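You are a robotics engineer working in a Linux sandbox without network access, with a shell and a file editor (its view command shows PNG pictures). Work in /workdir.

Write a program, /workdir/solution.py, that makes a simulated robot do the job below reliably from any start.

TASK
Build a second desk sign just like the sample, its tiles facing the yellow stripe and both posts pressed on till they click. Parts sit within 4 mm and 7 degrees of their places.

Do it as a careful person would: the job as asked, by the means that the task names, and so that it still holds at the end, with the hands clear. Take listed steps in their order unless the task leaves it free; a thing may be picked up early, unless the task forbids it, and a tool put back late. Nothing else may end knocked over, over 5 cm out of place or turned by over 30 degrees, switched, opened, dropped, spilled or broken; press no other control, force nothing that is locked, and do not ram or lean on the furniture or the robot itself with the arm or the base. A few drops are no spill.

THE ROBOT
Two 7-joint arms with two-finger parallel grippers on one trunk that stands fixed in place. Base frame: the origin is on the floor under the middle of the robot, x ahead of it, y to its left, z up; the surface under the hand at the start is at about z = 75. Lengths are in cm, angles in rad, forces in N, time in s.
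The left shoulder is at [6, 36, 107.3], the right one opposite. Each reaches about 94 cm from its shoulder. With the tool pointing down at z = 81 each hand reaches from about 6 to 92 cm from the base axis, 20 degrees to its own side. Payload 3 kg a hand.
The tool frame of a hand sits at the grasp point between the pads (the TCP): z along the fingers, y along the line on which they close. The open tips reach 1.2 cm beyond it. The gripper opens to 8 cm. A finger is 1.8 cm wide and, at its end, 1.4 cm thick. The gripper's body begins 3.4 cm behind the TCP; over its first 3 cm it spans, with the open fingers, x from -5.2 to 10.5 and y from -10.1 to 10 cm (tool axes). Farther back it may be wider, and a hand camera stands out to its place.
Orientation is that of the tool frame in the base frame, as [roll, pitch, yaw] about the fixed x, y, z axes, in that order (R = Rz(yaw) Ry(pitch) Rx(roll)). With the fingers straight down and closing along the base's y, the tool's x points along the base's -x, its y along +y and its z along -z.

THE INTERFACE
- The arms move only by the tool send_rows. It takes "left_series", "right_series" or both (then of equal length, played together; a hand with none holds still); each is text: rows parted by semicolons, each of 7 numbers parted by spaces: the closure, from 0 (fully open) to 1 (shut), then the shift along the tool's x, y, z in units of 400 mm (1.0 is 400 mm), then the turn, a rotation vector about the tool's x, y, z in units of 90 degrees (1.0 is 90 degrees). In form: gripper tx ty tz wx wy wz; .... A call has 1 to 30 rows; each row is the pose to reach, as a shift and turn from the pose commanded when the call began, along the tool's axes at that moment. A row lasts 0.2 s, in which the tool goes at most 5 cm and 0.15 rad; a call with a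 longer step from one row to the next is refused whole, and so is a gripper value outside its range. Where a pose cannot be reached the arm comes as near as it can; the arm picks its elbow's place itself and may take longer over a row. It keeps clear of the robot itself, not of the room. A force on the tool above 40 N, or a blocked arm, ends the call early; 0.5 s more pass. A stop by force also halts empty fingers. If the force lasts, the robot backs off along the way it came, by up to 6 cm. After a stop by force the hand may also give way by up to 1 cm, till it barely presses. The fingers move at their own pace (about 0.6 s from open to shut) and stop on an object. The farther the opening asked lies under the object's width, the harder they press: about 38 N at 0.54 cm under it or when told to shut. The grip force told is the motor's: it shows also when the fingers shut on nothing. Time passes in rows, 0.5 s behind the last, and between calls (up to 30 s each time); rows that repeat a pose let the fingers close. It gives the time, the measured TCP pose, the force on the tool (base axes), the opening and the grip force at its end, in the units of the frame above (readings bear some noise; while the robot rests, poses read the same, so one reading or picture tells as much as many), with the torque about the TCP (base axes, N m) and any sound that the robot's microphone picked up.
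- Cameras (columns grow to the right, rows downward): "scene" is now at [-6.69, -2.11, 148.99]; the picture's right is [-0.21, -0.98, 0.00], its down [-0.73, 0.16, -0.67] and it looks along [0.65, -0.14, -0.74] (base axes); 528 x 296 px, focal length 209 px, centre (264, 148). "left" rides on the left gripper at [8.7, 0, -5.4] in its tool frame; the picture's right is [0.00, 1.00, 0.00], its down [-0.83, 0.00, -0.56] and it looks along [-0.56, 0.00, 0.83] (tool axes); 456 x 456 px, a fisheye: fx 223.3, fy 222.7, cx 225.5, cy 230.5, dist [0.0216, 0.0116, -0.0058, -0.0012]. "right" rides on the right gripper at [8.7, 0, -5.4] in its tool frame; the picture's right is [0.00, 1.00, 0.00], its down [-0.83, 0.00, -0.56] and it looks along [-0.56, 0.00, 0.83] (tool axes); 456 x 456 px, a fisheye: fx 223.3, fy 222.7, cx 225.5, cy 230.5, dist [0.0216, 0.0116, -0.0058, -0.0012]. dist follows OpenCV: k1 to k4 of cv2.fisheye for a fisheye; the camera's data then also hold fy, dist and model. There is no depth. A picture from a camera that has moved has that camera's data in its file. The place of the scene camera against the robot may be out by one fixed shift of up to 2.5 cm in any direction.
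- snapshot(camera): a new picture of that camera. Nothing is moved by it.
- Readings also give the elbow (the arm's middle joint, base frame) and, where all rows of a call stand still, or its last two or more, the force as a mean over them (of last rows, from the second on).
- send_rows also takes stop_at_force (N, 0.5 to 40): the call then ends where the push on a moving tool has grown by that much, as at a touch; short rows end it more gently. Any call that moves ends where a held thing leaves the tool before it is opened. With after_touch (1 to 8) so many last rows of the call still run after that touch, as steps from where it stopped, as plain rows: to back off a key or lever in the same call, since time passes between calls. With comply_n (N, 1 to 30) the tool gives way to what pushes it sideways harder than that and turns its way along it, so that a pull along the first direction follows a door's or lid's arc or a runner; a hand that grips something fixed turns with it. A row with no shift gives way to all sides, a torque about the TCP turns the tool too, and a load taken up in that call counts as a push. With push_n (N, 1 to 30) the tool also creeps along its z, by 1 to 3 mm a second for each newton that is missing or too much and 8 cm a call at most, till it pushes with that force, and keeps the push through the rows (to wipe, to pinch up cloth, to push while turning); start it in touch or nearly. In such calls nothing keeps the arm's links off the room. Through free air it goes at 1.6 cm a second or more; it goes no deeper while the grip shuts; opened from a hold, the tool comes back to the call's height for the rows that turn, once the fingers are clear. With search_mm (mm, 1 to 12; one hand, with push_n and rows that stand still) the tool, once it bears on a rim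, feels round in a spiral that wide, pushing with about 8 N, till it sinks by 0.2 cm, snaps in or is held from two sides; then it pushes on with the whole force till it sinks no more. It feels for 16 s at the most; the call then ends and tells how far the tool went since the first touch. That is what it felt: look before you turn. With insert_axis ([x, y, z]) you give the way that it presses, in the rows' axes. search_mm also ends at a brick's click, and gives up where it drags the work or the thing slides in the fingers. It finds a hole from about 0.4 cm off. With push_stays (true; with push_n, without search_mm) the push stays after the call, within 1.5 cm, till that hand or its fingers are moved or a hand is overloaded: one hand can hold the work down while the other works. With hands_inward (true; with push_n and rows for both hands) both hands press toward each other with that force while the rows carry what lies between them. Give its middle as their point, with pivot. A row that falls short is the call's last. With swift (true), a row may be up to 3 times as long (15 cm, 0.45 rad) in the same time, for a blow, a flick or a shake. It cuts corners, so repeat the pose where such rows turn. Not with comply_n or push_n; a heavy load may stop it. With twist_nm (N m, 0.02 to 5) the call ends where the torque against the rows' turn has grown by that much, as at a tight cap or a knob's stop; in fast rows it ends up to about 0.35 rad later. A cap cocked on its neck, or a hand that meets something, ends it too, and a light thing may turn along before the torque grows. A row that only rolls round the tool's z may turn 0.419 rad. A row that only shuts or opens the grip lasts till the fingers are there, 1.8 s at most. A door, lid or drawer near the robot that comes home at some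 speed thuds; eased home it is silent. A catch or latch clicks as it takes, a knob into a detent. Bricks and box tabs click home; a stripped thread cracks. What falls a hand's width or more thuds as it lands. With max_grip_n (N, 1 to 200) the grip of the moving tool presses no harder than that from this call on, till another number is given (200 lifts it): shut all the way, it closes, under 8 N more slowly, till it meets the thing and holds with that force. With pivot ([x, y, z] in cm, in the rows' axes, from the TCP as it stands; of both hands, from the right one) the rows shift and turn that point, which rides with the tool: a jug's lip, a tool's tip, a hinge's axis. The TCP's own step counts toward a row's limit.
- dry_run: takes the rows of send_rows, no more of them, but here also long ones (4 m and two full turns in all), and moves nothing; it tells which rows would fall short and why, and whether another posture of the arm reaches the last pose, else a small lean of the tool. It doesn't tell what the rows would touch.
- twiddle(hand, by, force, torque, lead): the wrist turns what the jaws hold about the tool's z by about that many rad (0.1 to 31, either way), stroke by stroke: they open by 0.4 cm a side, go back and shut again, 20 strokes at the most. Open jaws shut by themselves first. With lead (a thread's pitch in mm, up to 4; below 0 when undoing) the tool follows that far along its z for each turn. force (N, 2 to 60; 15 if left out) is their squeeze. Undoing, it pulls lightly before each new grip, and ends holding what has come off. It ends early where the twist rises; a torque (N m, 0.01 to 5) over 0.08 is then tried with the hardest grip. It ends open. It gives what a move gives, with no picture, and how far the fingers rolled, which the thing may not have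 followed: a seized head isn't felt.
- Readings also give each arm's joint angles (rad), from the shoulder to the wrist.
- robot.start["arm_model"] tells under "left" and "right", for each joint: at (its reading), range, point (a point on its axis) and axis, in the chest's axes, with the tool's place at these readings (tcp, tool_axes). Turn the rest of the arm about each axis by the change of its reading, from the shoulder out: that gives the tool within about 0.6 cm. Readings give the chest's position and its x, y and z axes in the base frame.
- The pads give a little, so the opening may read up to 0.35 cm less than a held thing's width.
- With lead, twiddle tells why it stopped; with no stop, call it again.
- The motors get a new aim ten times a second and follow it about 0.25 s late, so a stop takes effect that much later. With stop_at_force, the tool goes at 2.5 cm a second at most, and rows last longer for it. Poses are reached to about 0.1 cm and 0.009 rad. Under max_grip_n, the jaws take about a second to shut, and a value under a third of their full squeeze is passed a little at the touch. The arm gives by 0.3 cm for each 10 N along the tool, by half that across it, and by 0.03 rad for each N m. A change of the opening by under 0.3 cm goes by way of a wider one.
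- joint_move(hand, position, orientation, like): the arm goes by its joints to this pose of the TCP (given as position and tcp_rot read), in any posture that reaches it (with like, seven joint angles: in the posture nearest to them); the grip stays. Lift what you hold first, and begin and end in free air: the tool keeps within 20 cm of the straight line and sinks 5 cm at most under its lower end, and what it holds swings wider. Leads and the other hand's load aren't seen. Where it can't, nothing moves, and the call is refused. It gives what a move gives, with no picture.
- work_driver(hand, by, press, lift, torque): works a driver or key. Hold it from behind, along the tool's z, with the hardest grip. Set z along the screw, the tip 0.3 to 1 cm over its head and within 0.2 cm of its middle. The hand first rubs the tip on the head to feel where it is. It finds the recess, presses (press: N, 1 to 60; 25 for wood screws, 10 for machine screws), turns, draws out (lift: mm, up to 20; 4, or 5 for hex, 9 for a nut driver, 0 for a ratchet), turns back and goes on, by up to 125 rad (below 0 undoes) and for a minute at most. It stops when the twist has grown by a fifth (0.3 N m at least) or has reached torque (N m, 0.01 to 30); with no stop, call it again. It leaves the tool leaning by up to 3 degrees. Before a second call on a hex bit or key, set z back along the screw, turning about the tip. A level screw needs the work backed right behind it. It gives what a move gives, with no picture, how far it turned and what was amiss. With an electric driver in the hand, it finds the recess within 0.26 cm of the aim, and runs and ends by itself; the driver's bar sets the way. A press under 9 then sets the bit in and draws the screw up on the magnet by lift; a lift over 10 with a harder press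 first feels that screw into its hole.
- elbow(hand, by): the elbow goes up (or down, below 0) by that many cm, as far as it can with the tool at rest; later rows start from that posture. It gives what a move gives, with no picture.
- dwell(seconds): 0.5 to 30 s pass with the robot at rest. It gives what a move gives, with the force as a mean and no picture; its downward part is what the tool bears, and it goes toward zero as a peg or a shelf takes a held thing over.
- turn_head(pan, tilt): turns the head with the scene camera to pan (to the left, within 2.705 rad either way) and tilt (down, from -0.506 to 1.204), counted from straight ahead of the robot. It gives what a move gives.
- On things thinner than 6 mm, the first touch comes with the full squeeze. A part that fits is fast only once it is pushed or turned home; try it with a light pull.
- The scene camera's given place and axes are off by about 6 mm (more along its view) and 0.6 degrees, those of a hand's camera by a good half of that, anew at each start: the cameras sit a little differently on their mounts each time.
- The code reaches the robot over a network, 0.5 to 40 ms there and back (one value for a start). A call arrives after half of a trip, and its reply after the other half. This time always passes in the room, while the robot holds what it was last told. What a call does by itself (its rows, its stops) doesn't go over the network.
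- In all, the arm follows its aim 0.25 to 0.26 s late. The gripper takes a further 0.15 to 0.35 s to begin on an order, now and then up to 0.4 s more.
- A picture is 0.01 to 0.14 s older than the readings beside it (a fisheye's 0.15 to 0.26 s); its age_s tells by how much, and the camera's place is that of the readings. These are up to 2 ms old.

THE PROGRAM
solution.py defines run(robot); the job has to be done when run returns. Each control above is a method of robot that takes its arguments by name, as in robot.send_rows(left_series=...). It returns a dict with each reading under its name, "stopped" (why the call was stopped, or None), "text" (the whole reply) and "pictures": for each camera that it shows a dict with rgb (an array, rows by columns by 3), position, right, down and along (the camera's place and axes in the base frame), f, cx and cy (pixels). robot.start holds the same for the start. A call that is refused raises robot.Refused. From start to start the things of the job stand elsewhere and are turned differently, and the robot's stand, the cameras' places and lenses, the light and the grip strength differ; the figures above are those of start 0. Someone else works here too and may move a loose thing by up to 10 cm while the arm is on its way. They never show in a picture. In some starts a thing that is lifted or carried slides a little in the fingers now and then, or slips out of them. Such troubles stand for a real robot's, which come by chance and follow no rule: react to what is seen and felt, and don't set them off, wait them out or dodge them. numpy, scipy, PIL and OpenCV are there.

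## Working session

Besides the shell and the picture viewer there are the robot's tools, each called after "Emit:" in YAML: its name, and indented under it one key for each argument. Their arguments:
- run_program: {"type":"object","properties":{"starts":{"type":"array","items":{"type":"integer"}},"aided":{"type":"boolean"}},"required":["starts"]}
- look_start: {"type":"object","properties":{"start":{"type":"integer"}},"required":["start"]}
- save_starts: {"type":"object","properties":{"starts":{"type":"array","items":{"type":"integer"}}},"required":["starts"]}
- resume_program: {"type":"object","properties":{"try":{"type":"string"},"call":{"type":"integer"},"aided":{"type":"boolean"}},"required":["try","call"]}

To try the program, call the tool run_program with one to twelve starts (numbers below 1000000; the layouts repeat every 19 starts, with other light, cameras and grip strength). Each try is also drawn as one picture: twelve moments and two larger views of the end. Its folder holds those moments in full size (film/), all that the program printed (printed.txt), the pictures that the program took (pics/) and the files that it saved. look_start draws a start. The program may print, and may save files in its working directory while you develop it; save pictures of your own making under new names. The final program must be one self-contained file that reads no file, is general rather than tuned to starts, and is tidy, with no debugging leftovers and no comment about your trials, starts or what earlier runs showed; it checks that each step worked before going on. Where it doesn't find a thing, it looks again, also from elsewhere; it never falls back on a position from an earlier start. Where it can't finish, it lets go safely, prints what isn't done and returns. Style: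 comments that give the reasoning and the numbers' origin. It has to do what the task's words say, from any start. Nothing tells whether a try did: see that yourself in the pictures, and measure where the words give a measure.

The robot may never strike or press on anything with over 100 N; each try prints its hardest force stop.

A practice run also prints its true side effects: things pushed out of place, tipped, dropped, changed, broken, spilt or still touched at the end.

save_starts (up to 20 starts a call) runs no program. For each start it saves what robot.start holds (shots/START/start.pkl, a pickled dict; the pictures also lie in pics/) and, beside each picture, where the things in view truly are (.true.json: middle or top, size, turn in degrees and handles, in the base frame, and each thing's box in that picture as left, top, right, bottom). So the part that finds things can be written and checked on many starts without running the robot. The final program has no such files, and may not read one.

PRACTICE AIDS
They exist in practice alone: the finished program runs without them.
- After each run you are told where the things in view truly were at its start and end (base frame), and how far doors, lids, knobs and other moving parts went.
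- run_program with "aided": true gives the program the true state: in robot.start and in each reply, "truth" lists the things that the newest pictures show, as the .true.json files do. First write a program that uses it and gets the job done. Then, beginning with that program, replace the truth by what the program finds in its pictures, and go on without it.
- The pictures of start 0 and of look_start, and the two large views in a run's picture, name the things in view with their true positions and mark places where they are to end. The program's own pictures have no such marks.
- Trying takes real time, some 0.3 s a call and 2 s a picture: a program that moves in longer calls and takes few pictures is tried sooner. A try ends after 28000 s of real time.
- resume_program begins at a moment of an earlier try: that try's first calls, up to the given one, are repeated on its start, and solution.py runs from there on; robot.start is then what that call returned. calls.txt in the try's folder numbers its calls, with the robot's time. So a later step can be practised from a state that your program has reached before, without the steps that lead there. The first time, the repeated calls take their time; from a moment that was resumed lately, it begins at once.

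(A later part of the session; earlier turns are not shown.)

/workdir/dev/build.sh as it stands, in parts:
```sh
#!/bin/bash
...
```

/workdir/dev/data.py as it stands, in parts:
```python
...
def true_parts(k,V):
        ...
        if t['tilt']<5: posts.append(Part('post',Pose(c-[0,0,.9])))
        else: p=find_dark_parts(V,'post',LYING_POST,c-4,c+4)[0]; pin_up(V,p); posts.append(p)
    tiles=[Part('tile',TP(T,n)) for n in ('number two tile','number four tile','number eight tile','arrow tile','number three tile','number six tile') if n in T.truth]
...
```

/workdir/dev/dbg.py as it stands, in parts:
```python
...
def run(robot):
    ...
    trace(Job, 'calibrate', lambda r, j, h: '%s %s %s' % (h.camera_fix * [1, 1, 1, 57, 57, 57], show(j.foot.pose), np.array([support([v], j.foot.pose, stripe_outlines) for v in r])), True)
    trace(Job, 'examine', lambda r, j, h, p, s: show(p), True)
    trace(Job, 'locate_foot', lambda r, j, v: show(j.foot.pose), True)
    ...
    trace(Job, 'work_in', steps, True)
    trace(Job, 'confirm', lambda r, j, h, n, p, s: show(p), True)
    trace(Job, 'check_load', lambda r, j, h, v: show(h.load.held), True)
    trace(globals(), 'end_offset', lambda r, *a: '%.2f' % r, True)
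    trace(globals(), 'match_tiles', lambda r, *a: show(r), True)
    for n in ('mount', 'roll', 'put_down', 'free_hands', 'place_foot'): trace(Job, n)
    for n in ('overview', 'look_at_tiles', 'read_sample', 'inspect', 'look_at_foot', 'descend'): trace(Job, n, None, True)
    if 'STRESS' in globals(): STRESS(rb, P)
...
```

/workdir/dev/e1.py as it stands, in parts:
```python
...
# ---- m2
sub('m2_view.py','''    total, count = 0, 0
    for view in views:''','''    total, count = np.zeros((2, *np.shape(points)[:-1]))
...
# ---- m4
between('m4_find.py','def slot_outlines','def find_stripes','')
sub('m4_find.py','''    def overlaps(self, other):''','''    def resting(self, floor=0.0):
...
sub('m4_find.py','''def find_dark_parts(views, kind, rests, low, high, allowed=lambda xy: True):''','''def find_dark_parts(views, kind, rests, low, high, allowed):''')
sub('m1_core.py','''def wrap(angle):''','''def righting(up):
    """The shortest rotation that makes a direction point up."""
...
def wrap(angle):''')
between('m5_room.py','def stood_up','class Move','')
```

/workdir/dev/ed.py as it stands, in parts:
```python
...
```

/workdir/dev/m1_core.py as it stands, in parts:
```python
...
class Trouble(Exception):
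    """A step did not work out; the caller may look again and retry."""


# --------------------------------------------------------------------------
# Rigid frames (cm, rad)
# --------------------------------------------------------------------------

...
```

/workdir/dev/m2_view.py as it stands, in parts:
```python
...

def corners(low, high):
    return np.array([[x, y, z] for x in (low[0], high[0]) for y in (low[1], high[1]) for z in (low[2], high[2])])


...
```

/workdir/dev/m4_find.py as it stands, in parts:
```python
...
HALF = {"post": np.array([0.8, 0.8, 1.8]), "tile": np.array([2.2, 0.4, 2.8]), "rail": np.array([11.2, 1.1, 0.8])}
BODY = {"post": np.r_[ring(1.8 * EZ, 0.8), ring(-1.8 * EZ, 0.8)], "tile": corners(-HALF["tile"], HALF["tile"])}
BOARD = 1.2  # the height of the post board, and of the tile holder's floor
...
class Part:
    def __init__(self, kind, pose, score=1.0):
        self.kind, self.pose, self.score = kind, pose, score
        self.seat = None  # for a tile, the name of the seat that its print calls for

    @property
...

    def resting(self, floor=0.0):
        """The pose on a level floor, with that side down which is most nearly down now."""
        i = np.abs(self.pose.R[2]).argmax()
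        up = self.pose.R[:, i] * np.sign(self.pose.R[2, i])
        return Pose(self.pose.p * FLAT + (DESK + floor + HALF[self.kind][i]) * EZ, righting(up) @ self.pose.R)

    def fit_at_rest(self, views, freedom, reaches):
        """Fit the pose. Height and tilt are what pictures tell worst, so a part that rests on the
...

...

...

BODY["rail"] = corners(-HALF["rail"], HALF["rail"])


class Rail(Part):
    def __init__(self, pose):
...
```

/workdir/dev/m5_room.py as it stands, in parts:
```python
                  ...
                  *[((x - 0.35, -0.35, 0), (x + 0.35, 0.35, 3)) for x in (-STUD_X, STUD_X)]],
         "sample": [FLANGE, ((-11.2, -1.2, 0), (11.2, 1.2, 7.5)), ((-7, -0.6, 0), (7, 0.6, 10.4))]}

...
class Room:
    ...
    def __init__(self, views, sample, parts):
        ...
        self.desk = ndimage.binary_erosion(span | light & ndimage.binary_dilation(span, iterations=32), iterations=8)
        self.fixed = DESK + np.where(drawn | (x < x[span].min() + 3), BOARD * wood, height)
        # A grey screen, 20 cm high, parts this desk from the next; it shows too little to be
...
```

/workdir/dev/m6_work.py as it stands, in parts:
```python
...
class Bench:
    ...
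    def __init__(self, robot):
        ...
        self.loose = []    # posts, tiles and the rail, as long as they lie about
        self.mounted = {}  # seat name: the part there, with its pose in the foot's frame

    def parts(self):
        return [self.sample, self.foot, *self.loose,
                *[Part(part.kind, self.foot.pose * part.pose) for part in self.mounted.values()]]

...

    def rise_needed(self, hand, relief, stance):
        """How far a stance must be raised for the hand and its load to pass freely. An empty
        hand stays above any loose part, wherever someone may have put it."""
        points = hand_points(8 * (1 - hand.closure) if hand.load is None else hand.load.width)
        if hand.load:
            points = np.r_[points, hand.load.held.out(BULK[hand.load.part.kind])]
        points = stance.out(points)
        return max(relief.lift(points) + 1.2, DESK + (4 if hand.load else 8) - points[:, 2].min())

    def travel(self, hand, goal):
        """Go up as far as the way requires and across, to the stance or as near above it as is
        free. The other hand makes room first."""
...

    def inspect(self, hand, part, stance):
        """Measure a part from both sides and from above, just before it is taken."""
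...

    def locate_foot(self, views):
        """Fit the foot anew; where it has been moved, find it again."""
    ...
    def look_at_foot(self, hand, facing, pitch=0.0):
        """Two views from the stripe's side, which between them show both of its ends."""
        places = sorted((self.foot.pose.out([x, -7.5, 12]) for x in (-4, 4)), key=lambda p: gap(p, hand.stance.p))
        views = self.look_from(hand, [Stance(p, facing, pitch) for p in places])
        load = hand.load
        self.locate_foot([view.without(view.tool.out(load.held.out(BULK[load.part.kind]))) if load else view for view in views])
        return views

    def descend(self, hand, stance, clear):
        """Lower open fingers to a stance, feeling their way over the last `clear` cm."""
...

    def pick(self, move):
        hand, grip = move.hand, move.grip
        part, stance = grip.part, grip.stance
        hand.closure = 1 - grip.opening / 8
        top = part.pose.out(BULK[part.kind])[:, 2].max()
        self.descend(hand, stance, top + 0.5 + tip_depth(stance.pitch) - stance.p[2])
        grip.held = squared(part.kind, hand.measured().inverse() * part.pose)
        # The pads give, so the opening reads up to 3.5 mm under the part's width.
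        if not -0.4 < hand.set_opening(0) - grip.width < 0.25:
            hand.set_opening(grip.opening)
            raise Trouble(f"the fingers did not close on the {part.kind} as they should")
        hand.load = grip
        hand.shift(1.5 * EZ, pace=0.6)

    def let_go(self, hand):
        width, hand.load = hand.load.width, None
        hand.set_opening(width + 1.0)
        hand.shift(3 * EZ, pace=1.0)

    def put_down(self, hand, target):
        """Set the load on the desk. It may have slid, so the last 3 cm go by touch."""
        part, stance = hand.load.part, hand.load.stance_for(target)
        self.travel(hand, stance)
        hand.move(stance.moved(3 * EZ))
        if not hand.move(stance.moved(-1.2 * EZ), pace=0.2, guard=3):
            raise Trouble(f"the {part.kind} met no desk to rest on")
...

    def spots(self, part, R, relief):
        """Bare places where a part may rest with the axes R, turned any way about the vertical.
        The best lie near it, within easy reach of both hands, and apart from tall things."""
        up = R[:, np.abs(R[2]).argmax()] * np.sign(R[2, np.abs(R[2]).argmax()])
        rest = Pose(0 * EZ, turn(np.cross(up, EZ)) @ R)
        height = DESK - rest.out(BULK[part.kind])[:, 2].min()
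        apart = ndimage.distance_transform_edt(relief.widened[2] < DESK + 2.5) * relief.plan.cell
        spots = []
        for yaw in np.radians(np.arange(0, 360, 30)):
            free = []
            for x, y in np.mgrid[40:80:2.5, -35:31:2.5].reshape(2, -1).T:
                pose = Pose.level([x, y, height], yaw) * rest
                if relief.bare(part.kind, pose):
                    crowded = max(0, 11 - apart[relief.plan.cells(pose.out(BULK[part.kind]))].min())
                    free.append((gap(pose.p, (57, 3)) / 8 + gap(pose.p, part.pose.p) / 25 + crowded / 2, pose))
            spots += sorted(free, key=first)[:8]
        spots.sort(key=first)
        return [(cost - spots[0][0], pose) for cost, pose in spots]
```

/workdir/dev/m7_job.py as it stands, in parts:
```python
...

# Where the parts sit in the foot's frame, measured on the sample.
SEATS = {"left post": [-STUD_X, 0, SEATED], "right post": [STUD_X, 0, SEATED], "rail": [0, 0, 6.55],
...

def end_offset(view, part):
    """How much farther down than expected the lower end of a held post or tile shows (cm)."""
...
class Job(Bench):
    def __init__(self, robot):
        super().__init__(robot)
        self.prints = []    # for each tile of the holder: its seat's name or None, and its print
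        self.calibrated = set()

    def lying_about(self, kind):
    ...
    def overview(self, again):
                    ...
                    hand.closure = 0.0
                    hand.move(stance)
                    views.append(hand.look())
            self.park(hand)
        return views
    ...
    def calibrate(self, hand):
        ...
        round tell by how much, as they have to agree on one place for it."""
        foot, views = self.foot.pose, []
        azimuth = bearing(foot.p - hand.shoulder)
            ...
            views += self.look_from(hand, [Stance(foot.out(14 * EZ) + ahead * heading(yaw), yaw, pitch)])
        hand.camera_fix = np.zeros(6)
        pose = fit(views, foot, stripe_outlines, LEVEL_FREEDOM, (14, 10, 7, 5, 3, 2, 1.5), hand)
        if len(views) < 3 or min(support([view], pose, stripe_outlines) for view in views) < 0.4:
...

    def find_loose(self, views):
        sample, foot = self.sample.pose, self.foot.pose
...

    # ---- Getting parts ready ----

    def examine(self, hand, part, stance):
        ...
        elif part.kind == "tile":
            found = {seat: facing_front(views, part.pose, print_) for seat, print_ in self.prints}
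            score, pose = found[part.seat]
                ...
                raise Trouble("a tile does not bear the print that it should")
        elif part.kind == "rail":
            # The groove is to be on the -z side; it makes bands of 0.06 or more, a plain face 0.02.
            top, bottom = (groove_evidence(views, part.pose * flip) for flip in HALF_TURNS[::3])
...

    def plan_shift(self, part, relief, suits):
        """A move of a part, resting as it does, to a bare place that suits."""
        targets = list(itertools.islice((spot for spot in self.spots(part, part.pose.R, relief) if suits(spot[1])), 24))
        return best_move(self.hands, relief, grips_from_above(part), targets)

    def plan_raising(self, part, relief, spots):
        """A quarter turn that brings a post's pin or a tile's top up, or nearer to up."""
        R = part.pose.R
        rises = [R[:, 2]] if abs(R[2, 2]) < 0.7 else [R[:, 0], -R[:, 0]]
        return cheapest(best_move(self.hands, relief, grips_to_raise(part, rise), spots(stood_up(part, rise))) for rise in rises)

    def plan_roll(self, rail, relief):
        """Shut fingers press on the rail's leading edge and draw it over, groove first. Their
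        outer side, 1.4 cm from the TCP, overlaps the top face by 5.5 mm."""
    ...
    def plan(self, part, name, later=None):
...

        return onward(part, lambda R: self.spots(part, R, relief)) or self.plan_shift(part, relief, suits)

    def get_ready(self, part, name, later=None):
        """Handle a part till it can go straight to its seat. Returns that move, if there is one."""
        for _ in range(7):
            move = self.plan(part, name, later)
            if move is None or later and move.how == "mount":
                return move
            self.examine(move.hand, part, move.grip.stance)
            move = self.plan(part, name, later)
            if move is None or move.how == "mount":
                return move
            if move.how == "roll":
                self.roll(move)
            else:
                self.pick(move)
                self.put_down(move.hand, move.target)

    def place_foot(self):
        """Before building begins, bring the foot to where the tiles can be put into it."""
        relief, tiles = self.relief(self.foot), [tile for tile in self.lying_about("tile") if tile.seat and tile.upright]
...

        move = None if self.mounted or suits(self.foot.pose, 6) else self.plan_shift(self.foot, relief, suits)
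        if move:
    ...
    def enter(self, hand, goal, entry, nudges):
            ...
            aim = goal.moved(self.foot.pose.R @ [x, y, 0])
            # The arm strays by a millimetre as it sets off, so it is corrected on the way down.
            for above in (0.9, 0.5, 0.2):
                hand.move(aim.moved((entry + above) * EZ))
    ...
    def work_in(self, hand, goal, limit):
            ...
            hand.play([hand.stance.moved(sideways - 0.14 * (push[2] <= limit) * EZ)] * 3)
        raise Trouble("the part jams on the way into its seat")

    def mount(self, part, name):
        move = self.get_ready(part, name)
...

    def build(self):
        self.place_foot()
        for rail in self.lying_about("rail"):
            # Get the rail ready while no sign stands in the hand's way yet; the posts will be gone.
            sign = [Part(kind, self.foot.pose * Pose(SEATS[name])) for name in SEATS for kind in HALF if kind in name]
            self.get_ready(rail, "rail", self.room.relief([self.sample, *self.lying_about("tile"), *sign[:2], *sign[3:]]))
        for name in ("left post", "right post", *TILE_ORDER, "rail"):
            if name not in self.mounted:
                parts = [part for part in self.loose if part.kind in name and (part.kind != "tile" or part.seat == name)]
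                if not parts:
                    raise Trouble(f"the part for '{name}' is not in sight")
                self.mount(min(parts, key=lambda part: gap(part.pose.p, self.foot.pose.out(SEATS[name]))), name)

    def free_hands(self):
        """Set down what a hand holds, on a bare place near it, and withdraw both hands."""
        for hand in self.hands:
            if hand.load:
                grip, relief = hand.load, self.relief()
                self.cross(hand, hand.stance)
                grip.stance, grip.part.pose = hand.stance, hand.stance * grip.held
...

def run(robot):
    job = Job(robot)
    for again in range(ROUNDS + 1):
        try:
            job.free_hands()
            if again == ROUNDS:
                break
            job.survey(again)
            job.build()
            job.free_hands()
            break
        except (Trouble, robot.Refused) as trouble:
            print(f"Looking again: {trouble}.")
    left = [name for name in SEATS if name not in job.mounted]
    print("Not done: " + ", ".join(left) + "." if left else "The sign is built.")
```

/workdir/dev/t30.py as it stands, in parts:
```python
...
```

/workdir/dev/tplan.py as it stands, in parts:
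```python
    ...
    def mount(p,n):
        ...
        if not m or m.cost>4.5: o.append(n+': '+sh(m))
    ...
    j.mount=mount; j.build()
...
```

```bash
cd /workdir/dev; cat > e2.py <<'E'
from ed import *
sub('m4_find.py','''        self.seat = None  # for a tile, the name of the seat that its print calls for
''','''        self.print_ = self.seat = None  # for a tile: its print, and the seat that this calls for
''')
sub('m2_view.py','''def corners(low, high):''','''def aimed_at(point, facing, distance, dip):
    """The stance whose camera looks at a point from a distance, `dip` below the level. With the
    fingers straight down the camera dips by 0.974 rad."""
    camera = Stance(0 * EZ, facing, dip - 0.974) * MOUNT
    return Stance(point - camera.out(distance * EZ), facing, dip - 0.974)


def corners(low, high):''')
sub('m5_room.py','''         "sample": [''','''         "bump": [((-0.9, -0.7, -1), (0.9, 0.7, 0))],
         "sample": [''')
sub('m5_room.py','''        self.fixed = DESK +''','''        self.inland = ndimage.distance_transform_edt(self.desk) * plan.cell
        self.fixed = DESK +''')
# ---- m6
f='m6_work.py'
sub(f,'''        self.mounted = {}  # seat name: the part there, with its pose in the foot's frame
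''','''        self.mounted = {}  # seat name: the part there, with its pose in the foot's frame
        self.bumps = []    # places where a fingertip met something that the pictures didn't tell
''')
sub(f,'''        return [self.sample, self.foot, *self.loose,
''','''        return [self.sample, self.foot, *self.bumps, *[part for part in self.loose if part.score],
''')
between(f,'    def rise_needed','    def travel','''    def rise_needed(self, hand, relief, stance):
        """How far a stance must be raised for the hand and its load to pass freely. An empty
        hand stays above any loose part, wherever someone may have put it. A load goes low, so
        that a fall does little harm, but with room to slide by 2 cm."""
        if hand.load is None:
            points = stance.out(hand_points(8 * (1 - hand.closure)))
            return max(relief.lift(points) + 1.2, DESK + 8 - points[:, 2].min())
        return max(relief.lift(stance.out(hand_points(hand.load.width))) + 1.5,
                   relief.lift((stance * hand.load.held).out(BULK[hand.load.part.kind])) + 2.6)

''')
sub(f,'''                hand.move(stance)

    def park''','''                hand.move(stance if hand.reaches(stance, 0) else hand.within_reach(stance) or stance)

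    def park''')
between(f,'    def inspect','    def locate_foot','''    def look_around(self, hand, point):
        """Four views of a point on the desk from all sides, in the order of the wrist's turn."""
        azimuth, stances = bearing(point - hand.shoulder), []
        for yaw, pitch, ahead in ((1.3, 0, 3), (0, -0.35, -3), (-1.3, 0, 3), (-2.7, 0.2, 4)):
            yaw = azimuth + yaw * hand.side
            stances.append(Stance(point * FLAT + (DESK + 14) * EZ + ahead * heading(yaw), yaw, pitch))
        hand.closure = 0.0
        return self.look_from(hand, stances)

    def look_at_sign(self, sign, facing, again):
        """Two views that look in under a sign's rail, as close as the arm gets; each time from
        somewhat different places."""
        hand, stances = self.nearest_hand(sign.p), []
        for x, off in zip((-3, 2), np.random.default_rng(again).uniform(-1, 1, (2, 2)) * (again > 0)):
            aims = [aimed_at(sign.out([x + 2 * off[0], 0, SEATED]), facing + 0.3 * off[1], distance, dip)
                    for distance, dip in ((21, 0.62), (24, 0.55), (27, 0.5), (31, 0.45))]
            stances.append(next(filter(hand.reaches, aims), aims[0]))
        hand.closure = 0.0
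        return self.look_from(hand, stances)

    def search(self, views, kind, around, radius, without=None):
        """Parts of a kind that aren't known yet (or are `without`), within a radius of a point."""
        known = [part for part in self.parts() if part.kind in RESTS and part is not without]

        def allowed(xy):
            points = np.dstack([xy, np.zeros(xy.shape[:2])])
            x, y, _ = np.moveaxis(self.sample.pose.into(points), -1, 0)
            # Behind the sample and the screen, what they hide looks like them from all sides.
            free = ((np.abs(x) > 14) | (y < -3.2)) & (xy[..., 1] > self.sample.pose.p[1] - 16)
            taken = [part.pose.out(x * EX * (part.kind == "tile")) for part in known for x in (-1.3, 0, 1.3)]
            if kind == "rail":
                free &= (np.abs(self.foot.pose.into(points)[..., :2]) > [10, 2]).any(-1) | (radius < 20)
            return np.all([free, np.linalg.norm(xy - around[:2], axis=-1) < radius]
                          + [np.linalg.norm(xy - p[:2], axis=-1) > 1.2 for p in taken if kind != "rail"], axis=0)

        margin = radius + (12 if kind == "rail" else 4)
        low = np.maximum(around[:2] - margin, (32, -50))
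        high = np.maximum(np.minimum(around[:2] + margin, (self.sample.pose.p[0] + 8, 52)), low + 5)
        if kind == "rail":
            return find_rails(views, low, high, allowed)
        # At first the tiles stand in the holder, and nothing leans.
        rests = RESTS[kind] + LEANING[kind] if without else RESTS[kind] if kind == "post" else IN_HOLDER
        return [part for part in find_dark_parts(views, kind, rests, low, high, allowed)
                if not any(part.overlaps(other) for other in known)]

    def inspect(self, hand, part, stance):
        """Measure a part from both sides and from above, just before it is taken."""
        hand.closure = 0.3
        across, p = stance.R[:, 1], part.pose.p
        over = Stance(p + 7.5 * EZ, stance.facing, min(stance.pitch, 0))
        views = self.look_from(hand, [over.moved(d * across) for d in (-7, 7, 0)])
        if part is self.foot:
            self.locate_foot(views)
            return views
        part.refine(views)
        if part.kind in RESTS and part.score < 0.85:
            # From afar, the way in which it rests may have been mistaken.
            for other in self.search(views, part.kind, p, 2.5, part):
                if other.score > part.score + 0.1 + 0.1 * part.upright and gap(other.pose.p, p) < 3:
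                    part.pose, part.score = other.pose, other.score
        if part.score < SURE[part.kind]:
            part.score = 0.0
            raise Trouble(f"a {part.kind} is not where it was seen")
        return views

''')
sub(f,'''        """Two views from the stripe's side, which between them show both of its ends."""
        places = sorted((self.foot.pose.out([x, -7.5, 12]) for x in (-4, 4)), key=lambda p: gap(p, hand.stance.p))
        views = self.look_from(hand, [Stance(p, facing, pitch) for p in places])
        load = hand.load
''','''        """Two views from the stripe's side, which between them show both of its ends. A load
        stays close to the foot, where there is sure to be desk under it."""
        load = hand.load
        places = sorted((self.foot.pose.out([x, -4.5 if load else -7.5, 12]) for x in (-4, 4)), key=lambda p: gap(p, hand.stance.p))
        views = self.look_from(hand, [Stance(p, facing, pitch) for p in places])
''')
between(f,'    def descend','    def let_go','''    def pick(self, move):
        """Lower the open fingers around a part, feeling their way past its top, and lift it."""
        hand, grip = move.hand, move.grip
        part, stance = grip.part, grip.stance
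        hand.closure = 1 - grip.opening / 8
        self.travel(hand, stance)
        hand.settle(stance.at_height(part.pose.out(BULK[part.kind])[:, 2].max() + 0.5 + tip_depth(stance.pitch)))
        if not hand.move(stance, pace=0.3, guard=4):
            hand.settle(stance)
        elif hand.stance.p[2] < stance.p[2] + 0.4:
            hand.shift(0.1 * EZ)
        else:
            # There is a peg or a ledge under one of the fingers; the next grip keeps off both places.
            tips = hand.stance.out([[0, side * (grip.opening / 2 + 0.7), 0] for side in (-1, 1)])
            self.bumps += [Part("bump", Pose.level(tip - tip_depth(stance.pitch) * EZ, stance.facing)) for tip in tips]
            raise Trouble("the fingers met something on their way down")
        grip.held = squared(part.kind, hand.measured().inverse() * part.pose)
        # The pads give, so the opening reads up to 3.5 mm under the part's width.
        if not -0.4 < hand.set_opening(0) - grip.width < 0.25:
            hand.set_opening(grip.opening)
            raise Trouble(f"the fingers did not close on the {part.kind} as they should")
        hand.load, self.bumps = grip, []
        hand.shift(1.5 * EZ, pace=0.6)

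''')
sub(f,'''        """Set the load on the desk. It may have slid, so the last 3 cm go by touch."""''','''        """Set the load on the desk. It may have slid, so it goes down by touch."""''')
sub(f,'''        hand.move(stance.moved(3 * EZ))
        if not hand.move(stance.moved(-1.2 * EZ), pace=0.2, guard=3):''','''        if not hand.move(stance.moved(-1.2 * EZ), pace=0.25, guard=3):''')
between(f,'    def spots',None,'''    def spots(self, part, R, relief):
        """Bare places where a part may rest with the axes R, turned any way about the vertical.
        The best lie near it, within easy reach of both hands, apart from tall things, and so far
        from the desk's edge that nothing bounces off."""
        rest = Part(part.kind, Pose(0 * EZ, R)).resting()
        apart = ndimage.distance_transform_edt(relief.widened[2] < DESK + 2.5) * relief.plan.cell
        spots = []
        for yaw in np.radians(np.arange(0, 360, 30)):
            free = []
            for x, y in np.mgrid[40:83:2.5, -35:36:2.5].reshape(2, -1).T:
                pose = Pose.level([x, y, 0], yaw) * rest
                if relief.bare(part.kind, pose):
                    cells = relief.plan.cells(pose.out(BULK[part.kind]))
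                    crowded, exposed = max(0, 11 - apart[cells].min()), max(0, 12 - self.room.inland[cells].min())
                    free.append((gap(pose.p, (60, 3)) / 12 + gap(pose.p, part.pose.p) / 20 + crowded / 2 + exposed / 2, pose))
            # Neighbours are much alike, so of the best ones those are kept that lie apart.
            kept = []
            for cost, pose in sorted(free, key=first):
                if len(kept) < 8 and all(gap(pose.p, other.p) > 3 for _, other in kept):
                    kept.append((cost, pose))
            spots += kept
        spots.sort(key=first)
        return [(cost - spots[0][0], pose) for cost, pose in spots]
''')
# ---- m7
f='m7_job.py'
between(f,'# Where the parts sit','def end_offset','''# Where the parts go in the foot's frame, measured on the sample, in the order of the work. The
# tiles stand closed up, which leaves 1.7 mm at each square end of the slot and the rail's groove.
SEATS = {"left post": [-STUD_X, 0, SEATED], "right post": [STUD_X, 0, SEATED],
         **{f"tile {i + 1}": [4.42 * (i - 1.5), 0, SEATED] for i in range(4)}, "rail": [0, 0, 6.6]}
ALL_ROUND = 0.15 * np.array([(0, 0), (1, 0), (-1, 0), (0, 1), (0, -1), (1.5, 1.5), (-1.5, -1.5), (1.5, -1.5), (-1.5, 1.5)])
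PATIENCE = 14  # setbacks in a row, with no further part mounted, till the job is given up


''')
sub(f,'''        self.prints = []    # for each tile of the holder: its seat's name or None, and its print
        self.calibrated = set()
''','''        self.calibrated, self.stock_taken = set(), False
''')
between(f,'        foot, views = self.foot.pose, []','        hand.camera_fix = np.zeros(6)\n        pose','''        views = self.look_around(hand, self.foot.pose.p)
''')
sub(f,'pose = fit(views, foot, stripe_outlines, LEVEL_FREEDOM, (14,','pose = fit(views, self.foot.pose, stripe_outlines, LEVEL_FREEDOM, (14,')
between(f,'    def find_loose','    # ---- Getting parts ready','''    def look_at_tiles(self, tiles, far_side, earlier):
        """Face the tiles in the holder, from two distances."""
        middle = np.median([tile.pose.p for tile in tiles], axis=0)
        hand = self.nearest_hand(middle)
        facing = np.angle(np.sum([np.exp(2j * tile.pose.yaw) for tile in tiles])) / 2 + np.pi / 2
        facing += np.pi * ((heading(facing) @ (middle - hand.shoulder) < 0) != far_side)
        views = self.look_from(hand, [Stance(middle + 10 * EZ + d * heading(facing), facing) for d in (-7, 1)])
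        for tile in tiles:
            tile.refine(views + earlier)
        return views

    def read_sample(self, tiles, earlier, again):
        """Learn which tile goes where by comparing their print with the sample's."""
        views = self.look_at_tiles(tiles, False, earlier)
        views += self.look_at_sign(self.sample.pose, self.sample.pose.yaw + np.pi / 2, again)
        self.sample.pose = fit(nearest(views, self.sample.pose.p, 2), self.sample.pose, stripe_outlines, LEVEL_FREEDOM)
        # Equal prints match by 0.95 or more, an 8 and a 3 by about 0.9.
        matches = match_tiles(views, self.sample.pose, tiles)
        if min(score for _, score in matches) < 0.92:
            views += self.look_at_tiles(tiles, True, earlier)
            matches = match_tiles(views, self.sample.pose, tiles)
        if min(score for _, score in matches) < 0.92 - 0.03 * again:
            raise Trouble("not every tile of the sample has its like in the holder")
        for i, (tile, _) in enumerate(matches):
            tile.seat = f"tile {i + 1}"
        for tile in tiles:
            if tile.seat is None:
                tile.pose = max((tile.pose, tile.pose * HALF_TURNS[1]), key=lambda pose: np.std(faces(views, pose) or [0]))
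            tile.print_ = faces(views, tile.pose)

    def take_stock(self, views, again):
        """Find the posts, the tiles and the rail for the first time."""
        self.loose = []
        for kind, least, most in (("tile", 4, None), ("post", 2, 2), ("rail", 1, 1)):
            found = [part for part in self.search(views, kind, self.foot.pose.p, 100) if part.score > SURE[kind]][:most]
            if len(found) < least:
                raise Trouble(f"a {kind} is not in sight")
            self.loose += found
        for post in self.lying_about("post"):
            if not post.upright:
                pin_up(views, post)
        self.room = Room(views, self.sample.pose, self.parts())
        self.read_sample(self.lying_about("tile"), views, again)
        self.stock_taken = True

    def find_again(self, views):
        """Make sure of each loose part. One that fell or was moved is sought from close by round
        the place where it was last, and then on the whole desk."""
        unsure = [part for part in self.loose if part.score and copy.copy(part).refine(views).score < SURE[part.kind]]
        lost = [part for part in self.loose if not part.score]
        for part in unsure:
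            part.score = 0.0
        for part in unsure + lost:
            last = part.pose.p
            views += self.look_around(self.nearest_hand(last), last)
            found = [copy.copy(part).refine(views)] if part in unsure or part.kind == "rail" else []
            for radius in (16, 100):
                found += self.search(views, part.kind, last, radius, part)
                best = max(found, key=lambda other: other.score - gap(other.pose.p, last) / 100, default=part)
                if best.score > SURE[part.kind] + 0.2:
                    break
            if best.score > SURE[part.kind]:
                part.pose, part.score = best.pose, best.score
                if part.kind == "post" and not part.upright:
                    pin_up(views, part)

    def survey(self, again):
        views = self.overview(again)
        self.find_feet(views)
        if len(self.calibrated) < 2:
            self.room = Room(views, self.sample.pose, [self.sample, self.foot])
            for hand in self.hands[::-1]:
                views += self.calibrate(hand)
        else:
            views += self.review(again)
        if self.stock_taken:
            self.find_again(views)
            self.room = Room(views, self.sample.pose, self.parts())
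        else:
            self.take_stock(views, again)

''')
between(f,'            found = {seat: facing_front','        elif part.kind == "rail":\n            # The groove','''            found = {tile: facing_front(views, part.pose, tile.print_) for tile in self.lying_about("tile")}
            like = max(found, key=lambda tile: found[tile][0] + 0.06 * (tile is part))
            if found[like][0] > 0.6:
                part.pose = found[like][1]
            elif abs(part.pose.R[2, 1]) < 0.3:
                part.score = 0.0
                raise Trouble("what was taken for a tile bears no print")
            if found[like][0] > 0.8 and like is not part:
                part.seat, part.print_, like.seat, like.print_ = like.seat, like.print_, part.seat, part.print_
                raise Trouble("two tiles have changed places")
''')
between(f,'    def plan_shift','    def plan_raising','''    def plan_shift(self, part, relief, suits):
        """A move of a part, resting as it does, to another bare place that suits."""
        others = (spot for spot in self.spots(part, part.pose.R, relief)
                  if gap(spot[1].p, part.pose.p) > 2 or np.linalg.norm(turn_of(spot[1].R.T @ part.pose.R)) > 0.2)
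        targets = list(itertools.islice((spot for spot in others if suits(spot[1])), 24))
        return best_move(self.hands, relief, grips_from_above(part), targets)

''')
sub(f,'spots(stood_up(part, rise))','spots(righting(rise) @ R)')
sub(f,'''        return onward(part, lambda R: self.spots(part, R, relief)) or self.plan_shift(part, relief, suits)
''','''        return (onward(part, lambda R: self.spots(part, R, relief)) or self.plan_shift(part, relief, suits)
                or self.plan_shift(part, relief, lambda pose: not later))
''')
between(f,'    def get_ready','    def place_foot','''    def get_ready(self, part, name, later=None):
        """Handle a part till it can go straight to its seat. Returns that move, if there is one."""
        for _ in range(7):
            move = self.plan(part, name, later)
            if later and (move is None or move.how == "mount"):
                return move
            hand = move.hand if move else self.nearest_hand(part.pose.p)
            self.examine(hand, part, move.grip.stance if move else Stance(part.pose.p, bearing(part.pose.p - hand.shoulder)))
            move = self.plan(part, name, later)
            if move is None or move.how == "mount":
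                return move
            if move.how == "roll":
                self.roll(move)
            else:
                self.pick(move)
                self.put_down(move.hand, move.target)

''')
sub(f,'suits(self.foot.pose, 6)','suits(self.foot.pose, 7.5)')
sub(f,'''            # The arm strays by a millimetre as it sets off, so it is corrected on the way down.
''','''            if hand.move(aim.moved((entry + 1.1) * EZ), pace=0.5, guard=5):
                raise Trouble("the part met something above its seat")
            # The arm strays by a millimetre as it sets off, so it is corrected on the way down.
''')
between(f,'    def mount(self','    def build','''    def press_post(self, hand, goal):
        """A stud is 1 cm long. Once the post has clicked it is home, whatever else was felt."""
        hand.sounds.clear()
        try:
            self.travel(hand, goal)
            self.enter(hand, goal, 1.0, ALL_ROUND)
            self.work_in(hand, goal, 12)
        except Trouble:
            if "snap" not in " ".join(hand.sounds) or not hand.load:
                raise
        if "snap" not in " ".join(hand.sounds):
            raise Trouble("the post did not click")

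    def insert_tile(self, hand, name, goal):
        """Tiles have square corners. So each one passes the top of its left neighbour with 3.5 mm
        to spare, and closes up to it while it is still above the posts' bodies."""
        along, inward = self.foot.pose.R[:, 0], -np.sign(SEATS[name][0])
        aside = goal.moved(0.35 * (name != "tile 1") * along)
        self.travel(hand, aside)
        if name != "tile 1":
            aside = self.enter(hand, aside, 5.6, [(x, 0) for x in (0, 0.2, -0.2, 0.4, -0.35)])
            hand.move(aside.moved(5.05 * EZ), pace=0.2)
            hand.move(goal.moved(5.05 * EZ), pace=0.15)
        nudges = [(0, 0), (0.13, 0), (0.05, 0.2), (0.05, -0.2), (0.26, 0), (0.13, 0.35), (0.13, -0.35)]
        aim = self.enter(hand, goal, 1.0, [(inward * x, y) for x, y in nudges])
        if gap(aim.p, goal.p) > 0.1:
            self.work_in(hand, goal.moved(0.75 * EZ), 12)
            hand.shift((goal.p - hand.measured().p) @ along * along, pace=0.1)
        if not self.work_in(hand, goal, 8):
            raise Trouble("the tile met nothing at its seat")

    def fit_rail(self, hand, goal):
        """The pins stand 1.8 cm above the rail's seat. Where an end of the groove comes to rest on
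        a tile, the rail is lifted and tried at either limit of its play on the pins."""
        self.travel(hand, goal)
        self.enter(hand, goal, 1.8, ALL_ROUND)
        for x in (0.15, -0.3, 0.3, None):
            try:
                if self.work_in(hand, goal, 12):
                    return
            except Jam:
                if x is not None:
                    hand.move(hand.stance.at_height(goal.p[2] + 1.0), pace=0.2)
                    hand.shift(x * self.foot.pose.R[:, 0], pace=0.1)
                    continue
            raise Trouble("the rail does not come to rest on the posts")

    def mount(self, part, name):
        move = self.get_ready(part, name)
        if move is None:
            part.score, self.bumps = 0.0, []
            raise Trouble(f"there is no way to bring the part for '{name}' to its seat")
        hand, seat = move.hand, self.foot.pose.inverse() * move.target
        self.pick(move)
        stance = move.grip.stance_for(move.target)
        self.check_load(hand, self.look_at_foot(hand, stance.facing, min(0, stance.pitch))[-1])
        goal = move.grip.stance_for(self.foot.pose * seat)
        if part.kind == "post":
            self.press_post(hand, goal)
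        elif part.kind == "tile":
            self.insert_tile(hand, name, goal)
        else:
            self.fit_rail(hand, goal)
        self.loose.remove(part)
        self.mounted[name], part.pose = part, seat
        self.let_go(hand)
        if not self.sits(name, self.look_at_foot(hand, hand.stance.facing, min(0, hand.stance.pitch))):
            raise Trouble(f"'{name}' may not be in its place")

    def sits(self, name, views):
        """Whether the views show a mounted part in its seat, within the 4 mm that are allowed."""
        part = self.mounted[name]
        pose = fit(views, self.foot.pose * part.pose, part.outlines, [0.3, 0.05, 0.05, 0.02, 0.02, 0.02], (5, 3, 2, 1.5))
        if part.kind == "rail":
            there = support(views, pose, part.outlines) > 0.4
        else:
            # The upper half may be hidden by the rail.
            core = CORE[part.kind][CORE[part.kind][:, 2] <= 0]
            there = np.nan_to_num(mean_over(views, lambda view: view.black, pose.out(core))).mean() > 0.6
        return there and np.linalg.norm(self.foot.pose.into(pose.p) - part.pose.p) < 0.4

    def review(self, again):
        """Look at the sign from the robot's side. A part that fails three looks is loose again."""
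        doubtful, foot = list(self.mounted), self.foot
        for look in range(3):
            facing = foot.pose.yaw + np.pi / 2
            facing += np.pi * (heading(facing) @ (foot.pose.p - self.nearest_hand(foot.pose.p).shoulder) < 0)
            views = self.look_at_sign(foot.pose, facing, 3 * again + look)
            self.locate_foot(views)
            doubtful = [name for name in doubtful if not self.sits(name, views)]
            if not doubtful:
                break
        for name in doubtful:
            part = self.mounted.pop(name)
            part.pose, part.score = foot.pose * part.pose, 0.0
            self.loose.append(part)
        return views

''')
sub(f,'raise Trouble("the part jams on the way into its seat")','raise Jam("the part jams on the way into its seat")')
sub('m1_core.py','''retry."""
''','''retry."""


class Jam(Trouble):
    """A part came to a stop above its seat."""
''')
between(f,'    def build','    def free_hands','''    def build(self):
        self.place_foot()
        rails = [rail for rail in self.lying_about("rail") if rail.score]
        if rails and not self.mounted:
            # Get the rail ready while no sign stands in the hand's way yet; the posts will be gone.
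            sign = [Part(kind, self.foot.pose * Pose(SEATS[name])) for name in SEATS for kind in RESTS if kind in name]
            self.get_ready(rails[0], "rail", self.room.relief([self.sample, *self.lying_about("tile"), *sign]))
        for name in SEATS:
            if name not in self.mounted:
                parts = [part for part in self.loose if part.score and (part.seat or part.kind) in name
                         and (part.seat or part.kind != "tile")]
                if not parts:
                    raise Trouble(f"the part for '{name}' is not in sight")
                self.mount(min(parts, key=lambda part: gap(part.pose.p, self.foot.pose.out(SEATS[name]))), name)
        self.review(0)
        if len(self.mounted) < len(SEATS):
            raise Trouble("the sign is not complete")

''')
between(f,'def run(robot)',None,'''def run(robot):
    job, most, setbacks = Job(robot), 0, 0
    for again in itertools.count():
        try:
            job.free_hands()
            if setbacks < PATIENCE:
                job.survey(again)
                job.build()
                job.free_hands()
            break
        except (Trouble, robot.Refused) as trouble:
            print(f"Looking again: {trouble}.")
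        setbacks = 1 if len(job.mounted) > most else setbacks + 1
        most = max(most, len(job.mounted))
        if setbacks > PATIENCE + 3:
            break
    left = [name for name in SEATS if name not in job.mounted]
    print("Not done: " + ", ".join(left) + "." if left else "The sign is built.")
''')
# ---- dbg
f='dbg.py'
sub(f,"    trace(Job, 'confirm', lambda r, j, h, n, p, s: show(p), True)\n","""    def sit(r, j, n, V):
        p = j.mounted[n]; q = fit(V, j.foot.pose * p.pose, p.outlines, [0.3, 0.05, 0.05, 0.02, 0.02, 0.02], (5, 3, 2, 1.5))
        e = support(V, q, p.outlines) if p.kind == 'rail' else np.nan_to_num(mean_over(V, lambda v: v.black, q.out(CORE[p.kind][CORE[p.kind][:, 2] <= 0]))).mean()
        return '%s %s %s %.2f' % (n, r, j.foot.pose.into(q.p), e)
    trace(Job, 'sits', sit, True)
    trace(Job, 'search', lambda r, j, V, k, a, rad, *w: '%s r%s: ' % (k, rad) + ' | '.join(show(p) for p in r[:(7 if rad > 50 and not w else 2)]), True)
    def margins(r, V, sample, tiles):
        pr = [faces(V, sample * Pose([x, 0, SEATED])) for x in PLACES]
        return ' '.join('%.2f/%.2f' % (s, max(likeness(faces(V, t.pose * f), p, 12) for t in tiles if t is not m for f in HALF_TURNS[:2])) for (m, s), p in zip(r, pr))
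    trace(globals(), 'facing_front', lambda r, *a: '%.2f' % r[0], True) if 0 else None
""")
sub(f,"trace(globals(), 'match_tiles', lambda r, *a: show(r), True)","trace(globals(), 'match_tiles', margins, True)")
sub(f,"'look_at_foot', 'descend')","'look_at_foot', 'look_around', 'look_at_sign', 'review')")
sub(f,"trace(Job, 'examine', lambda r, j, h, p, s: show(p), True)","""insp = Job.inspect
    def insp2(j, *a): j.lastv = insp(j, *a); return j.lastv
    Job.inspect = insp2
    trace(Job, 'examine', lambda r, j, h, p, s: show(p) + (' prints ' + ' '.join(('*%.2f' if t is p else '%.2f') % facing_front(j.lastv, p.pose, t.print_)[0] for t in j.lying_about('tile')) if p.kind == 'tile' else ''), True)""")
E
python e2.py && ./build.sh dbg.py && python -m pyflakes ../solution.py 2>&1 | head; sed -i 's/j.loose.remove(p); j.mounted\[n\]=Part(p.kind,Pose(SEATS\[n\]))/&/; s/j.mount=mount; j.build()/j.mount=mount; j.review=lambda *a:None; j.build()/' tplan.py; (python tplan.py 0 1 2 3 4 5 6 7 8 9 > /tmp/p1 2>&1 & python tplan.py 10 11 12 13 14 15 16 17 18 > /tmp/p2 2>&1; wait); cat /tmp/p1 /tmp/p2
```

```text
python3.13: No module named pyflakes
0  1s
1 rail put r p-0.17 off5 c12.1 | rail roll r p0.00 off2 c1.0 2s
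Traceback (most recent call last):
  File "/workdir/dev/tplan.py", line 12, in <module>
    j=job_for(k); t=time.time(); o=[]
  File "/workdir/dev/tplan.py", line 5, in job_for
    V=loadc(k,['survey','cal']); foot,sample,rail,posts,tiles=true_parts(k,V); j=Job(RB)
                                                              ~~~~~~~~~~^^^^^
  File "<string>", line 44, in true_parts
TypeError: find_dark_parts() missing 1 required positional argument: 'allowed'
10 post put r p-0.33 off0 c4.0 | tile 1: tile mount l p0.33 off0 c5.0 10s
11  1s
12  1s
13 rail put r p0.60 off7 c18.9 5s
14 rail put r p0.00 off1 c2.7 | rail roll r p0.00 off2 c1.0 1s
15 rail put r p0.00 off0 c2.0 | rail: rail mount l p0.17 off3 c5.5 6s
16  1s
Traceback (most recent call last):
  File "/workdir/dev/tplan.py", line 12, in <module>
    j=job_for(k); t=time.time(); o=[]
  File "/workdir/dev/tplan.py", line 5, in job_for
    V=loadc(k,['survey','cal']); foot,sample,rail,posts,tiles=true_parts(k,V); j=Job(RB)
                                                              ~~~~~~~~~~^^^^^
  File "<string>", line 44, in true_parts
TypeError: find_dark_parts() missing 1 required positional argument: 'allowed'
```

```bash
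cd /workdir/dev; python - <<'E'
from ed import *
sub('data.py',"c-4,c+4)[0]","c-4,c+4,lambda xy:True)[0]")
sub('m7_job.py','(("tile", 4, None), ("post", 2, 2), ("rail", 1, 1))','(("post", 2, 2), ("tile", 4, None), ("rail", 1, 1))')
E
cat > t32.py <<'E'
exec(open('tplan.py').read().split("if __name__")[0])
for k in map(int,sys.argv[1:]):
    V=loadc(k,['survey','cal']); foot,sample,rail,posts,tiles=true_parts(k,V); j=Job(RB); j.foot,j.sample=foot,sample; o=[]; t=time.time()
    for kind,true,most in(('post',posts,2),('tile',tiles,None),('rail',[rail],1)):
        f=j.search(V,kind,foot.pose.p,100); ok=[p for p in f if p.score>SURE[kind]][:most]; j.loose+=ok
        e=[min(np.linalg.norm(p.pose.p-q.pose.p) for q in true) for p in f]
        o.append('%s %d/%d min%.2f err%.2f false%.2f'%(kind,sum(x<1 for x in e[:len(ok)]),len(ok),min(p.score for p in ok),max(e[:len(ok)]),max([p.score for p,x in zip(f,e) if x>1.5]+[0])))
    print(k,' | '.join(o),'%.0fs'%(time.time()-t),flush=True)
E
(python t32.py 0 1 2 3 4 5 6 7 8 9 > /tmp/p1 2>&1 & python t32.py 10 11 12 13 14 15 16 17 18 > /tmp/p2 2>&1; wait); cat /tmp/p1 /tmp/p2; (python tplan.py 2 3 4 5 6 7 > /tmp/p1 2>&1 & python tplan.py 8 9 17 18 > /tmp/p2 2>&1; wait); cat /tmp/p1 /tmp/p2
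```

```text
0 post 2/2 min0.91 err0.01 false0.53 | tile 6/7 min0.41 err25.61 false0.41 | rail 1/1 min0.94 err0.00 false0.32 11s
1 post 2/2 min0.84 err0.14 false0.52 | tile 6/6 min0.51 err0.20 false0.00 | rail 1/1 min0.61 err0.00 false0.31 12s
2 post 2/2 min0.74 err0.09 false0.55 | tile 6/6 min0.57 err0.20 false0.36 | rail 1/1 min0.80 err0.02 false0.33 12s
3 post 2/2 min0.94 err0.06 false0.46 | tile 6/6 min0.64 err0.12 false0.00 | rail 1/1 min0.91 err0.00 false0.36 11s
4 post 2/2 min0.95 err0.17 false0.54 | tile 6/6 min0.51 err0.21 false0.00 | rail 1/1 min0.85 err0.00 false0.49 13s
5 post 2/2 min0.94 err0.07 false0.55 | tile 6/7 min0.56 err24.06 false0.57 | rail 1/1 min0.86 err0.02 false0.31 11s
6 post 2/2 min0.94 err0.05 false0.45 | tile 6/6 min0.68 err0.12 false0.00 | rail 1/1 min0.86 err0.01 false0.28 10s
7 post 2/2 min0.91 err0.07 false0.53 | tile 6/6 min0.65 err0.25 false0.00 | rail 1/1 min0.83 err0.00 false0.32 13s
8 post 2/2 min0.93 err0.08 false0.57 | tile 6/6 min0.74 err0.16 false0.39 | rail 1/1 min0.81 err0.00 false0.34 13s
9 post 2/2 min0.96 err0.07 false0.58 | tile 6/6 min0.63 err0.14 false0.00 | rail 1/1 min0.88 err0.01 false0.37 12s
10 post 2/2 min0.92 err0.14 false0.61 | tile 6/6 min0.57 err0.15 false0.35 | rail 1/1 min0.92 err0.00 false0.29 13s
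11 post 2/2 min0.84 err0.05 false0.53 | tile 6/6 min0.77 err0.07 false0.00 | rail 1/1 min0.90 err0.00 false0.30 11s
12 post 2/2 min0.92 err0.07 false0.64 | tile 6/6 min0.75 err0.10 false0.00 | rail 1/1 min0.86 err0.00 false0.33 12s
13 post 2/2 min0.94 err0.06 false0.56 | tile 6/6 min0.66 err0.13 false0.33 | rail 1/1 min0.77 err0.00 false0.36 12s
14 post 2/2 min0.85 err0.07 false0.54 | tile 6/6 min0.51 err0.11 false0.32 | rail 1/1 min0.71 err0.00 false0.35 13s
15 post 2/2 min0.85 err0.06 false0.48 | tile 6/6 min0.66 err0.13 false0.31 | rail 1/1 min0.87 err0.00 false0.28 11s
16 post 2/2 min0.89 err0.03 false0.59 | tile 6/6 min0.66 err0.08 false0.37 | rail 1/1 min0.92 err0.00 false0.39 9s
17 post 2/2 min0.71 err0.06 false0.50 | tile 6/7 min0.41 err24.59 false0.41 | rail 1/1 min0.83 err0.05 false0.31 13s
18 post 2/2 min0.77 err0.12 false0.52 | tile 6/6 min0.49 err0.24 false0.00 | rail 1/1 min0.82 err0.00 false0.29 11s
2 post put r p0.60 off1 c4.5 | post put l p0.17 off1 c6.1 | post put l p0.87 off1 c0.9 5s
3  1s
4  1s
5  1s
6 rail: rail mount r p0.00 off0 c7.9 1s
7 rail put r p0.00 off3 c11.8 | rail roll l p0.00 off3 c2.5 2s
Traceback (most recent call last):
  File "/workdir/dev/tplan.py", line 23, in <module>
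    j.mount=mount; j.review=lambda *a:None; j.build()
                                            ~~~~~~~^^
  File "<string>", line 1767, in build
  File "<string>", line 1608, in place_foot
  File "<string>", line 1515, in plan_shift
  File "<string>", line 1314, in spots
  File "<string>", line 620, in resting
KeyError: 'foot'
```

```bash
cd /workdir/dev; python - <<'E'
from ed import *
between('m4_find.py','    def resting','    def fit_at_rest','''    def resting(self, floor=0.0):
        """The pose on a level floor, with that side down which is most nearly down now."""
        up = self.pose.R[:, np.abs(self.pose.R[2]).argmax()]
        R = righting(up * np.sign(up[2])) @ self.pose.R
        return Pose(self.pose.p * FLAT + (DESK + floor - (BODY[self.kind] @ R[2]).min()) * EZ, R)

''')
sub('m4_find.py','''BODY = {"post": np.r_[ring(1.8 * EZ, 0.8), ring(-1.8 * EZ, 0.8)], "tile": corners(-HALF["tile"], HALF["tile"])}''','''BODY = {"post": np.r_[ring(1.8 * EZ, 0.8), ring(-1.8 * EZ, 0.8)], "tile": corners(-HALF["tile"], HALF["tile"]),
        "rail": corners(-HALF["rail"], HALF["rail"]), "foot": corners((-11.2, -3.2, 0), (11.2, 3.2, 1))}''')
sub('m4_find.py','''BODY["rail"] = corners(-HALF["rail"], HALF["rail"])


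''','')
sub('m7_job.py','''            if len(found) < least:''','''            if kind == "tile" and found:
                # They stand together in a holder 20 cm long.
                found = [tile for tile in found if gap(tile.pose.p, np.median([t.pose.p for t in found], axis=0)) < 15]
            if len(found) < least:''')
E
cat > t33.py <<'E'
exec(open('tplan.py').read().split("if __name__")[0])
j=job_for(2)
p=[p for p in j.loose if p.kind=='post' and not p.upright]; print(len(p)); p=p[0]
for i in range(3):
    m=j.plan(p,'left post'); print(p.pose.p,p.pose.R[:,2],sh(m),m.target.p,m.target.R[:,2]); p.pose=m.target
E
python t33.py; (python tplan.py 8 9 > /tmp/p1 2>&1 & python tplan.py 17 18 > /tmp/p2 2>&1; wait); cat /tmp/p1 /tmp/p2
```

```text
1
[ 61.88 -22.8   75.8 ] [-0.07  1.   -0.  ] post put r p0.60 off1 c4.5 [70.  -2.5 75.8] [-0.9   0.44 -0.  ]
[70.  -2.5 75.8] [-0.9   0.44 -0.  ] post put l p0.17 off1 c6.1 [70.   5.  75.8] [-0.83 -0.56 -0.  ]
[70.   5.  75.8] [-0.83 -0.56 -0.  ] post put l p0.87 off2 c0.9 [65.   0.  76.8] [-0. -0.  1.]
8 foot put r p0.00 off0 c1.0 | rail roll r p0.00 off3 c2.5 | rail: rail mount r p0.00 off3 c9.8 2s
9  1s
17 post put r p0.87 off2 c3.4 1s
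18  1s
```

```bash
cd /workdir/dev; python - <<'E'
from ed import *
sub('m6_work.py','if len(kept) < 8 and all(gap(pose.p, other.p) > 3 for _, other in kept):','if len(kept) < 20 and all(gap(pose.p, other.p) > 3 for _, other in kept):')
E
cat > t34.py <<'E'
# planner on hypothetical fallen tiles / posts with a half-built sign
exec(open('tplan.py').read().split("if __name__")[0])
rng=np.random.default_rng(0)
for k in map(int,sys.argv[1:]):
    j=job_for(k); j.examine=j.inspect=j.look_at_foot=lambda *a:None; o=[]; t=time.time()
    def pick(m): o[-1]+=m.how[0] if abs(m.target.R[2]-m.grip.part.pose.R[2]).max()<.5 else 'R'; m.grip.part.pose=m.target
    j.pick=pick; j.put_down=lambda *a:None; o.append(''); j.place_foot()
    for p,n in zip(j.lying_about('post'),('left post','right post')): j.loose.remove(p); j.mounted[n]=Part('post',Pose(SEATS[n]))
    tile=j.lying_about('tile')[0]; home=tile.pose.p
    for i in range(6):
        rel=j.relief(tile)
        while 1:
            p=home+rng.uniform(0,1)*(j.foot.pose.p-home)+rng.normal(0,6,3); pose=Pose.level([*p[:2],75.4],rng.uniform(0,6.3))*Pose(0*EZ,turn(np.pi/2*EX))
            if rel.lift(pose.out(BULK['tile'])*FLAT+DESK*EZ,2)<=0 and j.room.desk[rel.plan.cells(p)]: break
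        tile.pose=pose; o.append(''); m=j.get_ready(tile,'tile 1'); o[-1]+='M%.0f'%m.cost if m else 'X(%.0f,%.0f)'%tuple(p[:2])
    print(k,' '.join(o),'%.0fs'%(time.time()-t),flush=True)
E
python t33.py; (python t34.py 0 1 2 3 4 5 6 7 8 9 > /tmp/p1 2>&1 & python t34.py 10 11 12 13 14 15 16 17 18 > /tmp/p2 2>&1; wait); cat /tmp/p1 /tmp/p2
```

```text
1
[ 61.88 -22.8   75.8 ] [-0.07  1.   -0.  ] post put r p0.60 off1 c6.7 [ 75.  -15.   75.8] [-0.56  0.83 -0.  ]
[ 75.  -15.   75.8] [-0.56  0.83 -0.  ] post put r p0.87 off1 c0.6 [70.  -2.5 76.8] [-0.  0.  1.]
[70.  -2.5 76.8] [-0.  0.  1.] post mount l p0.00 off0 c0.2 [53.41  5.32 78.8 ] [0. 0. 1.]
0  pRM0 pRM0 pRM0 pRM1 pRM0 pRM0 16s
1  pRM0 pRM0 RM0 pRM1 pRM0 pRM0 14s
2  pRM0 pRM0 pRM1 pRM1 pRM0 pRM1 16s
3  pRM0 pRM1 pRM1 pRM0 pRM0 pRM0 15s
4  RM1 RM0 pRM0 pRM1 pRM1 RM1 10s
5  pRM0 pRM0 pRM0 pRM0 pRM0 RM1 14s
6  pRM1 pRM1 pRM2 pRM1 pRM1 pRM1 15s
7  pRM1 pRM1 pRM3 pRM1 RM1 pRM4 11s
8 p RM5 pRM2 pRpM2 pRM2 pRM2 pRpM2 16s
9  pRM1 pRM1 pRM1 pRM1 pRM1 pRM1 14s
10  RM6 RM5 X(86,23) pRM6 pRM6 X(87,20) 13s
11  pRM1 pRM1 pRM2 pRM3 pRM1 pRM3 15s
12  pRM1 pRM0 pRM1 RM1 pRM1 pRM1 16s
13  RM1 pRM1 pRM1 pRM2 pRM1 pRM1 15s
14  pRM0 pRM0 pRM1 pRM0 pRM1 pRM0 15s
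15  pRM0 RM1 RM2 pRM2 RM0 RM2 8s
16  pRM1 RM1 RM1 RM1 RM1 RM1 7s
17  pRM1 RM0 pRM1 RM0 RM0 RM0 8s
18  RM1 pRM1 RM1 RM1 RM1 RM3 6s
```

```bash
cd /workdir/dev; python - <<'E'
from ed import *
sub('m7_job.py','''        rises = [R[:, 2]] if abs(R[2, 2]) < 0.7 else [R[:, 0], -R[:, 0]]
''','''        rises = [R[:, 2]] if abs(R[2, 2]) < 0.7 else [R[:, 0], -R[:, 0]]
        if part.kind == "tile" and R[2, 1] > 0.7:
            # Face down, nothing tells where its top is, and any edge is as good a guess.
            rises = [R[:, 2], -R[:, 2], R[:, 0], -R[:, 0]]
''')
sub('m7_job.py','''                raise Trouble("what was taken for a tile bears no print")
''','''                raise Trouble("what was taken for a tile bears no print")
            elif part.pose.R[2, 1] < 0:
                part.pose = part.pose * HALF_TURNS[1]
''')
E
./build.sh dbg.py
```

```text
(no output)
```

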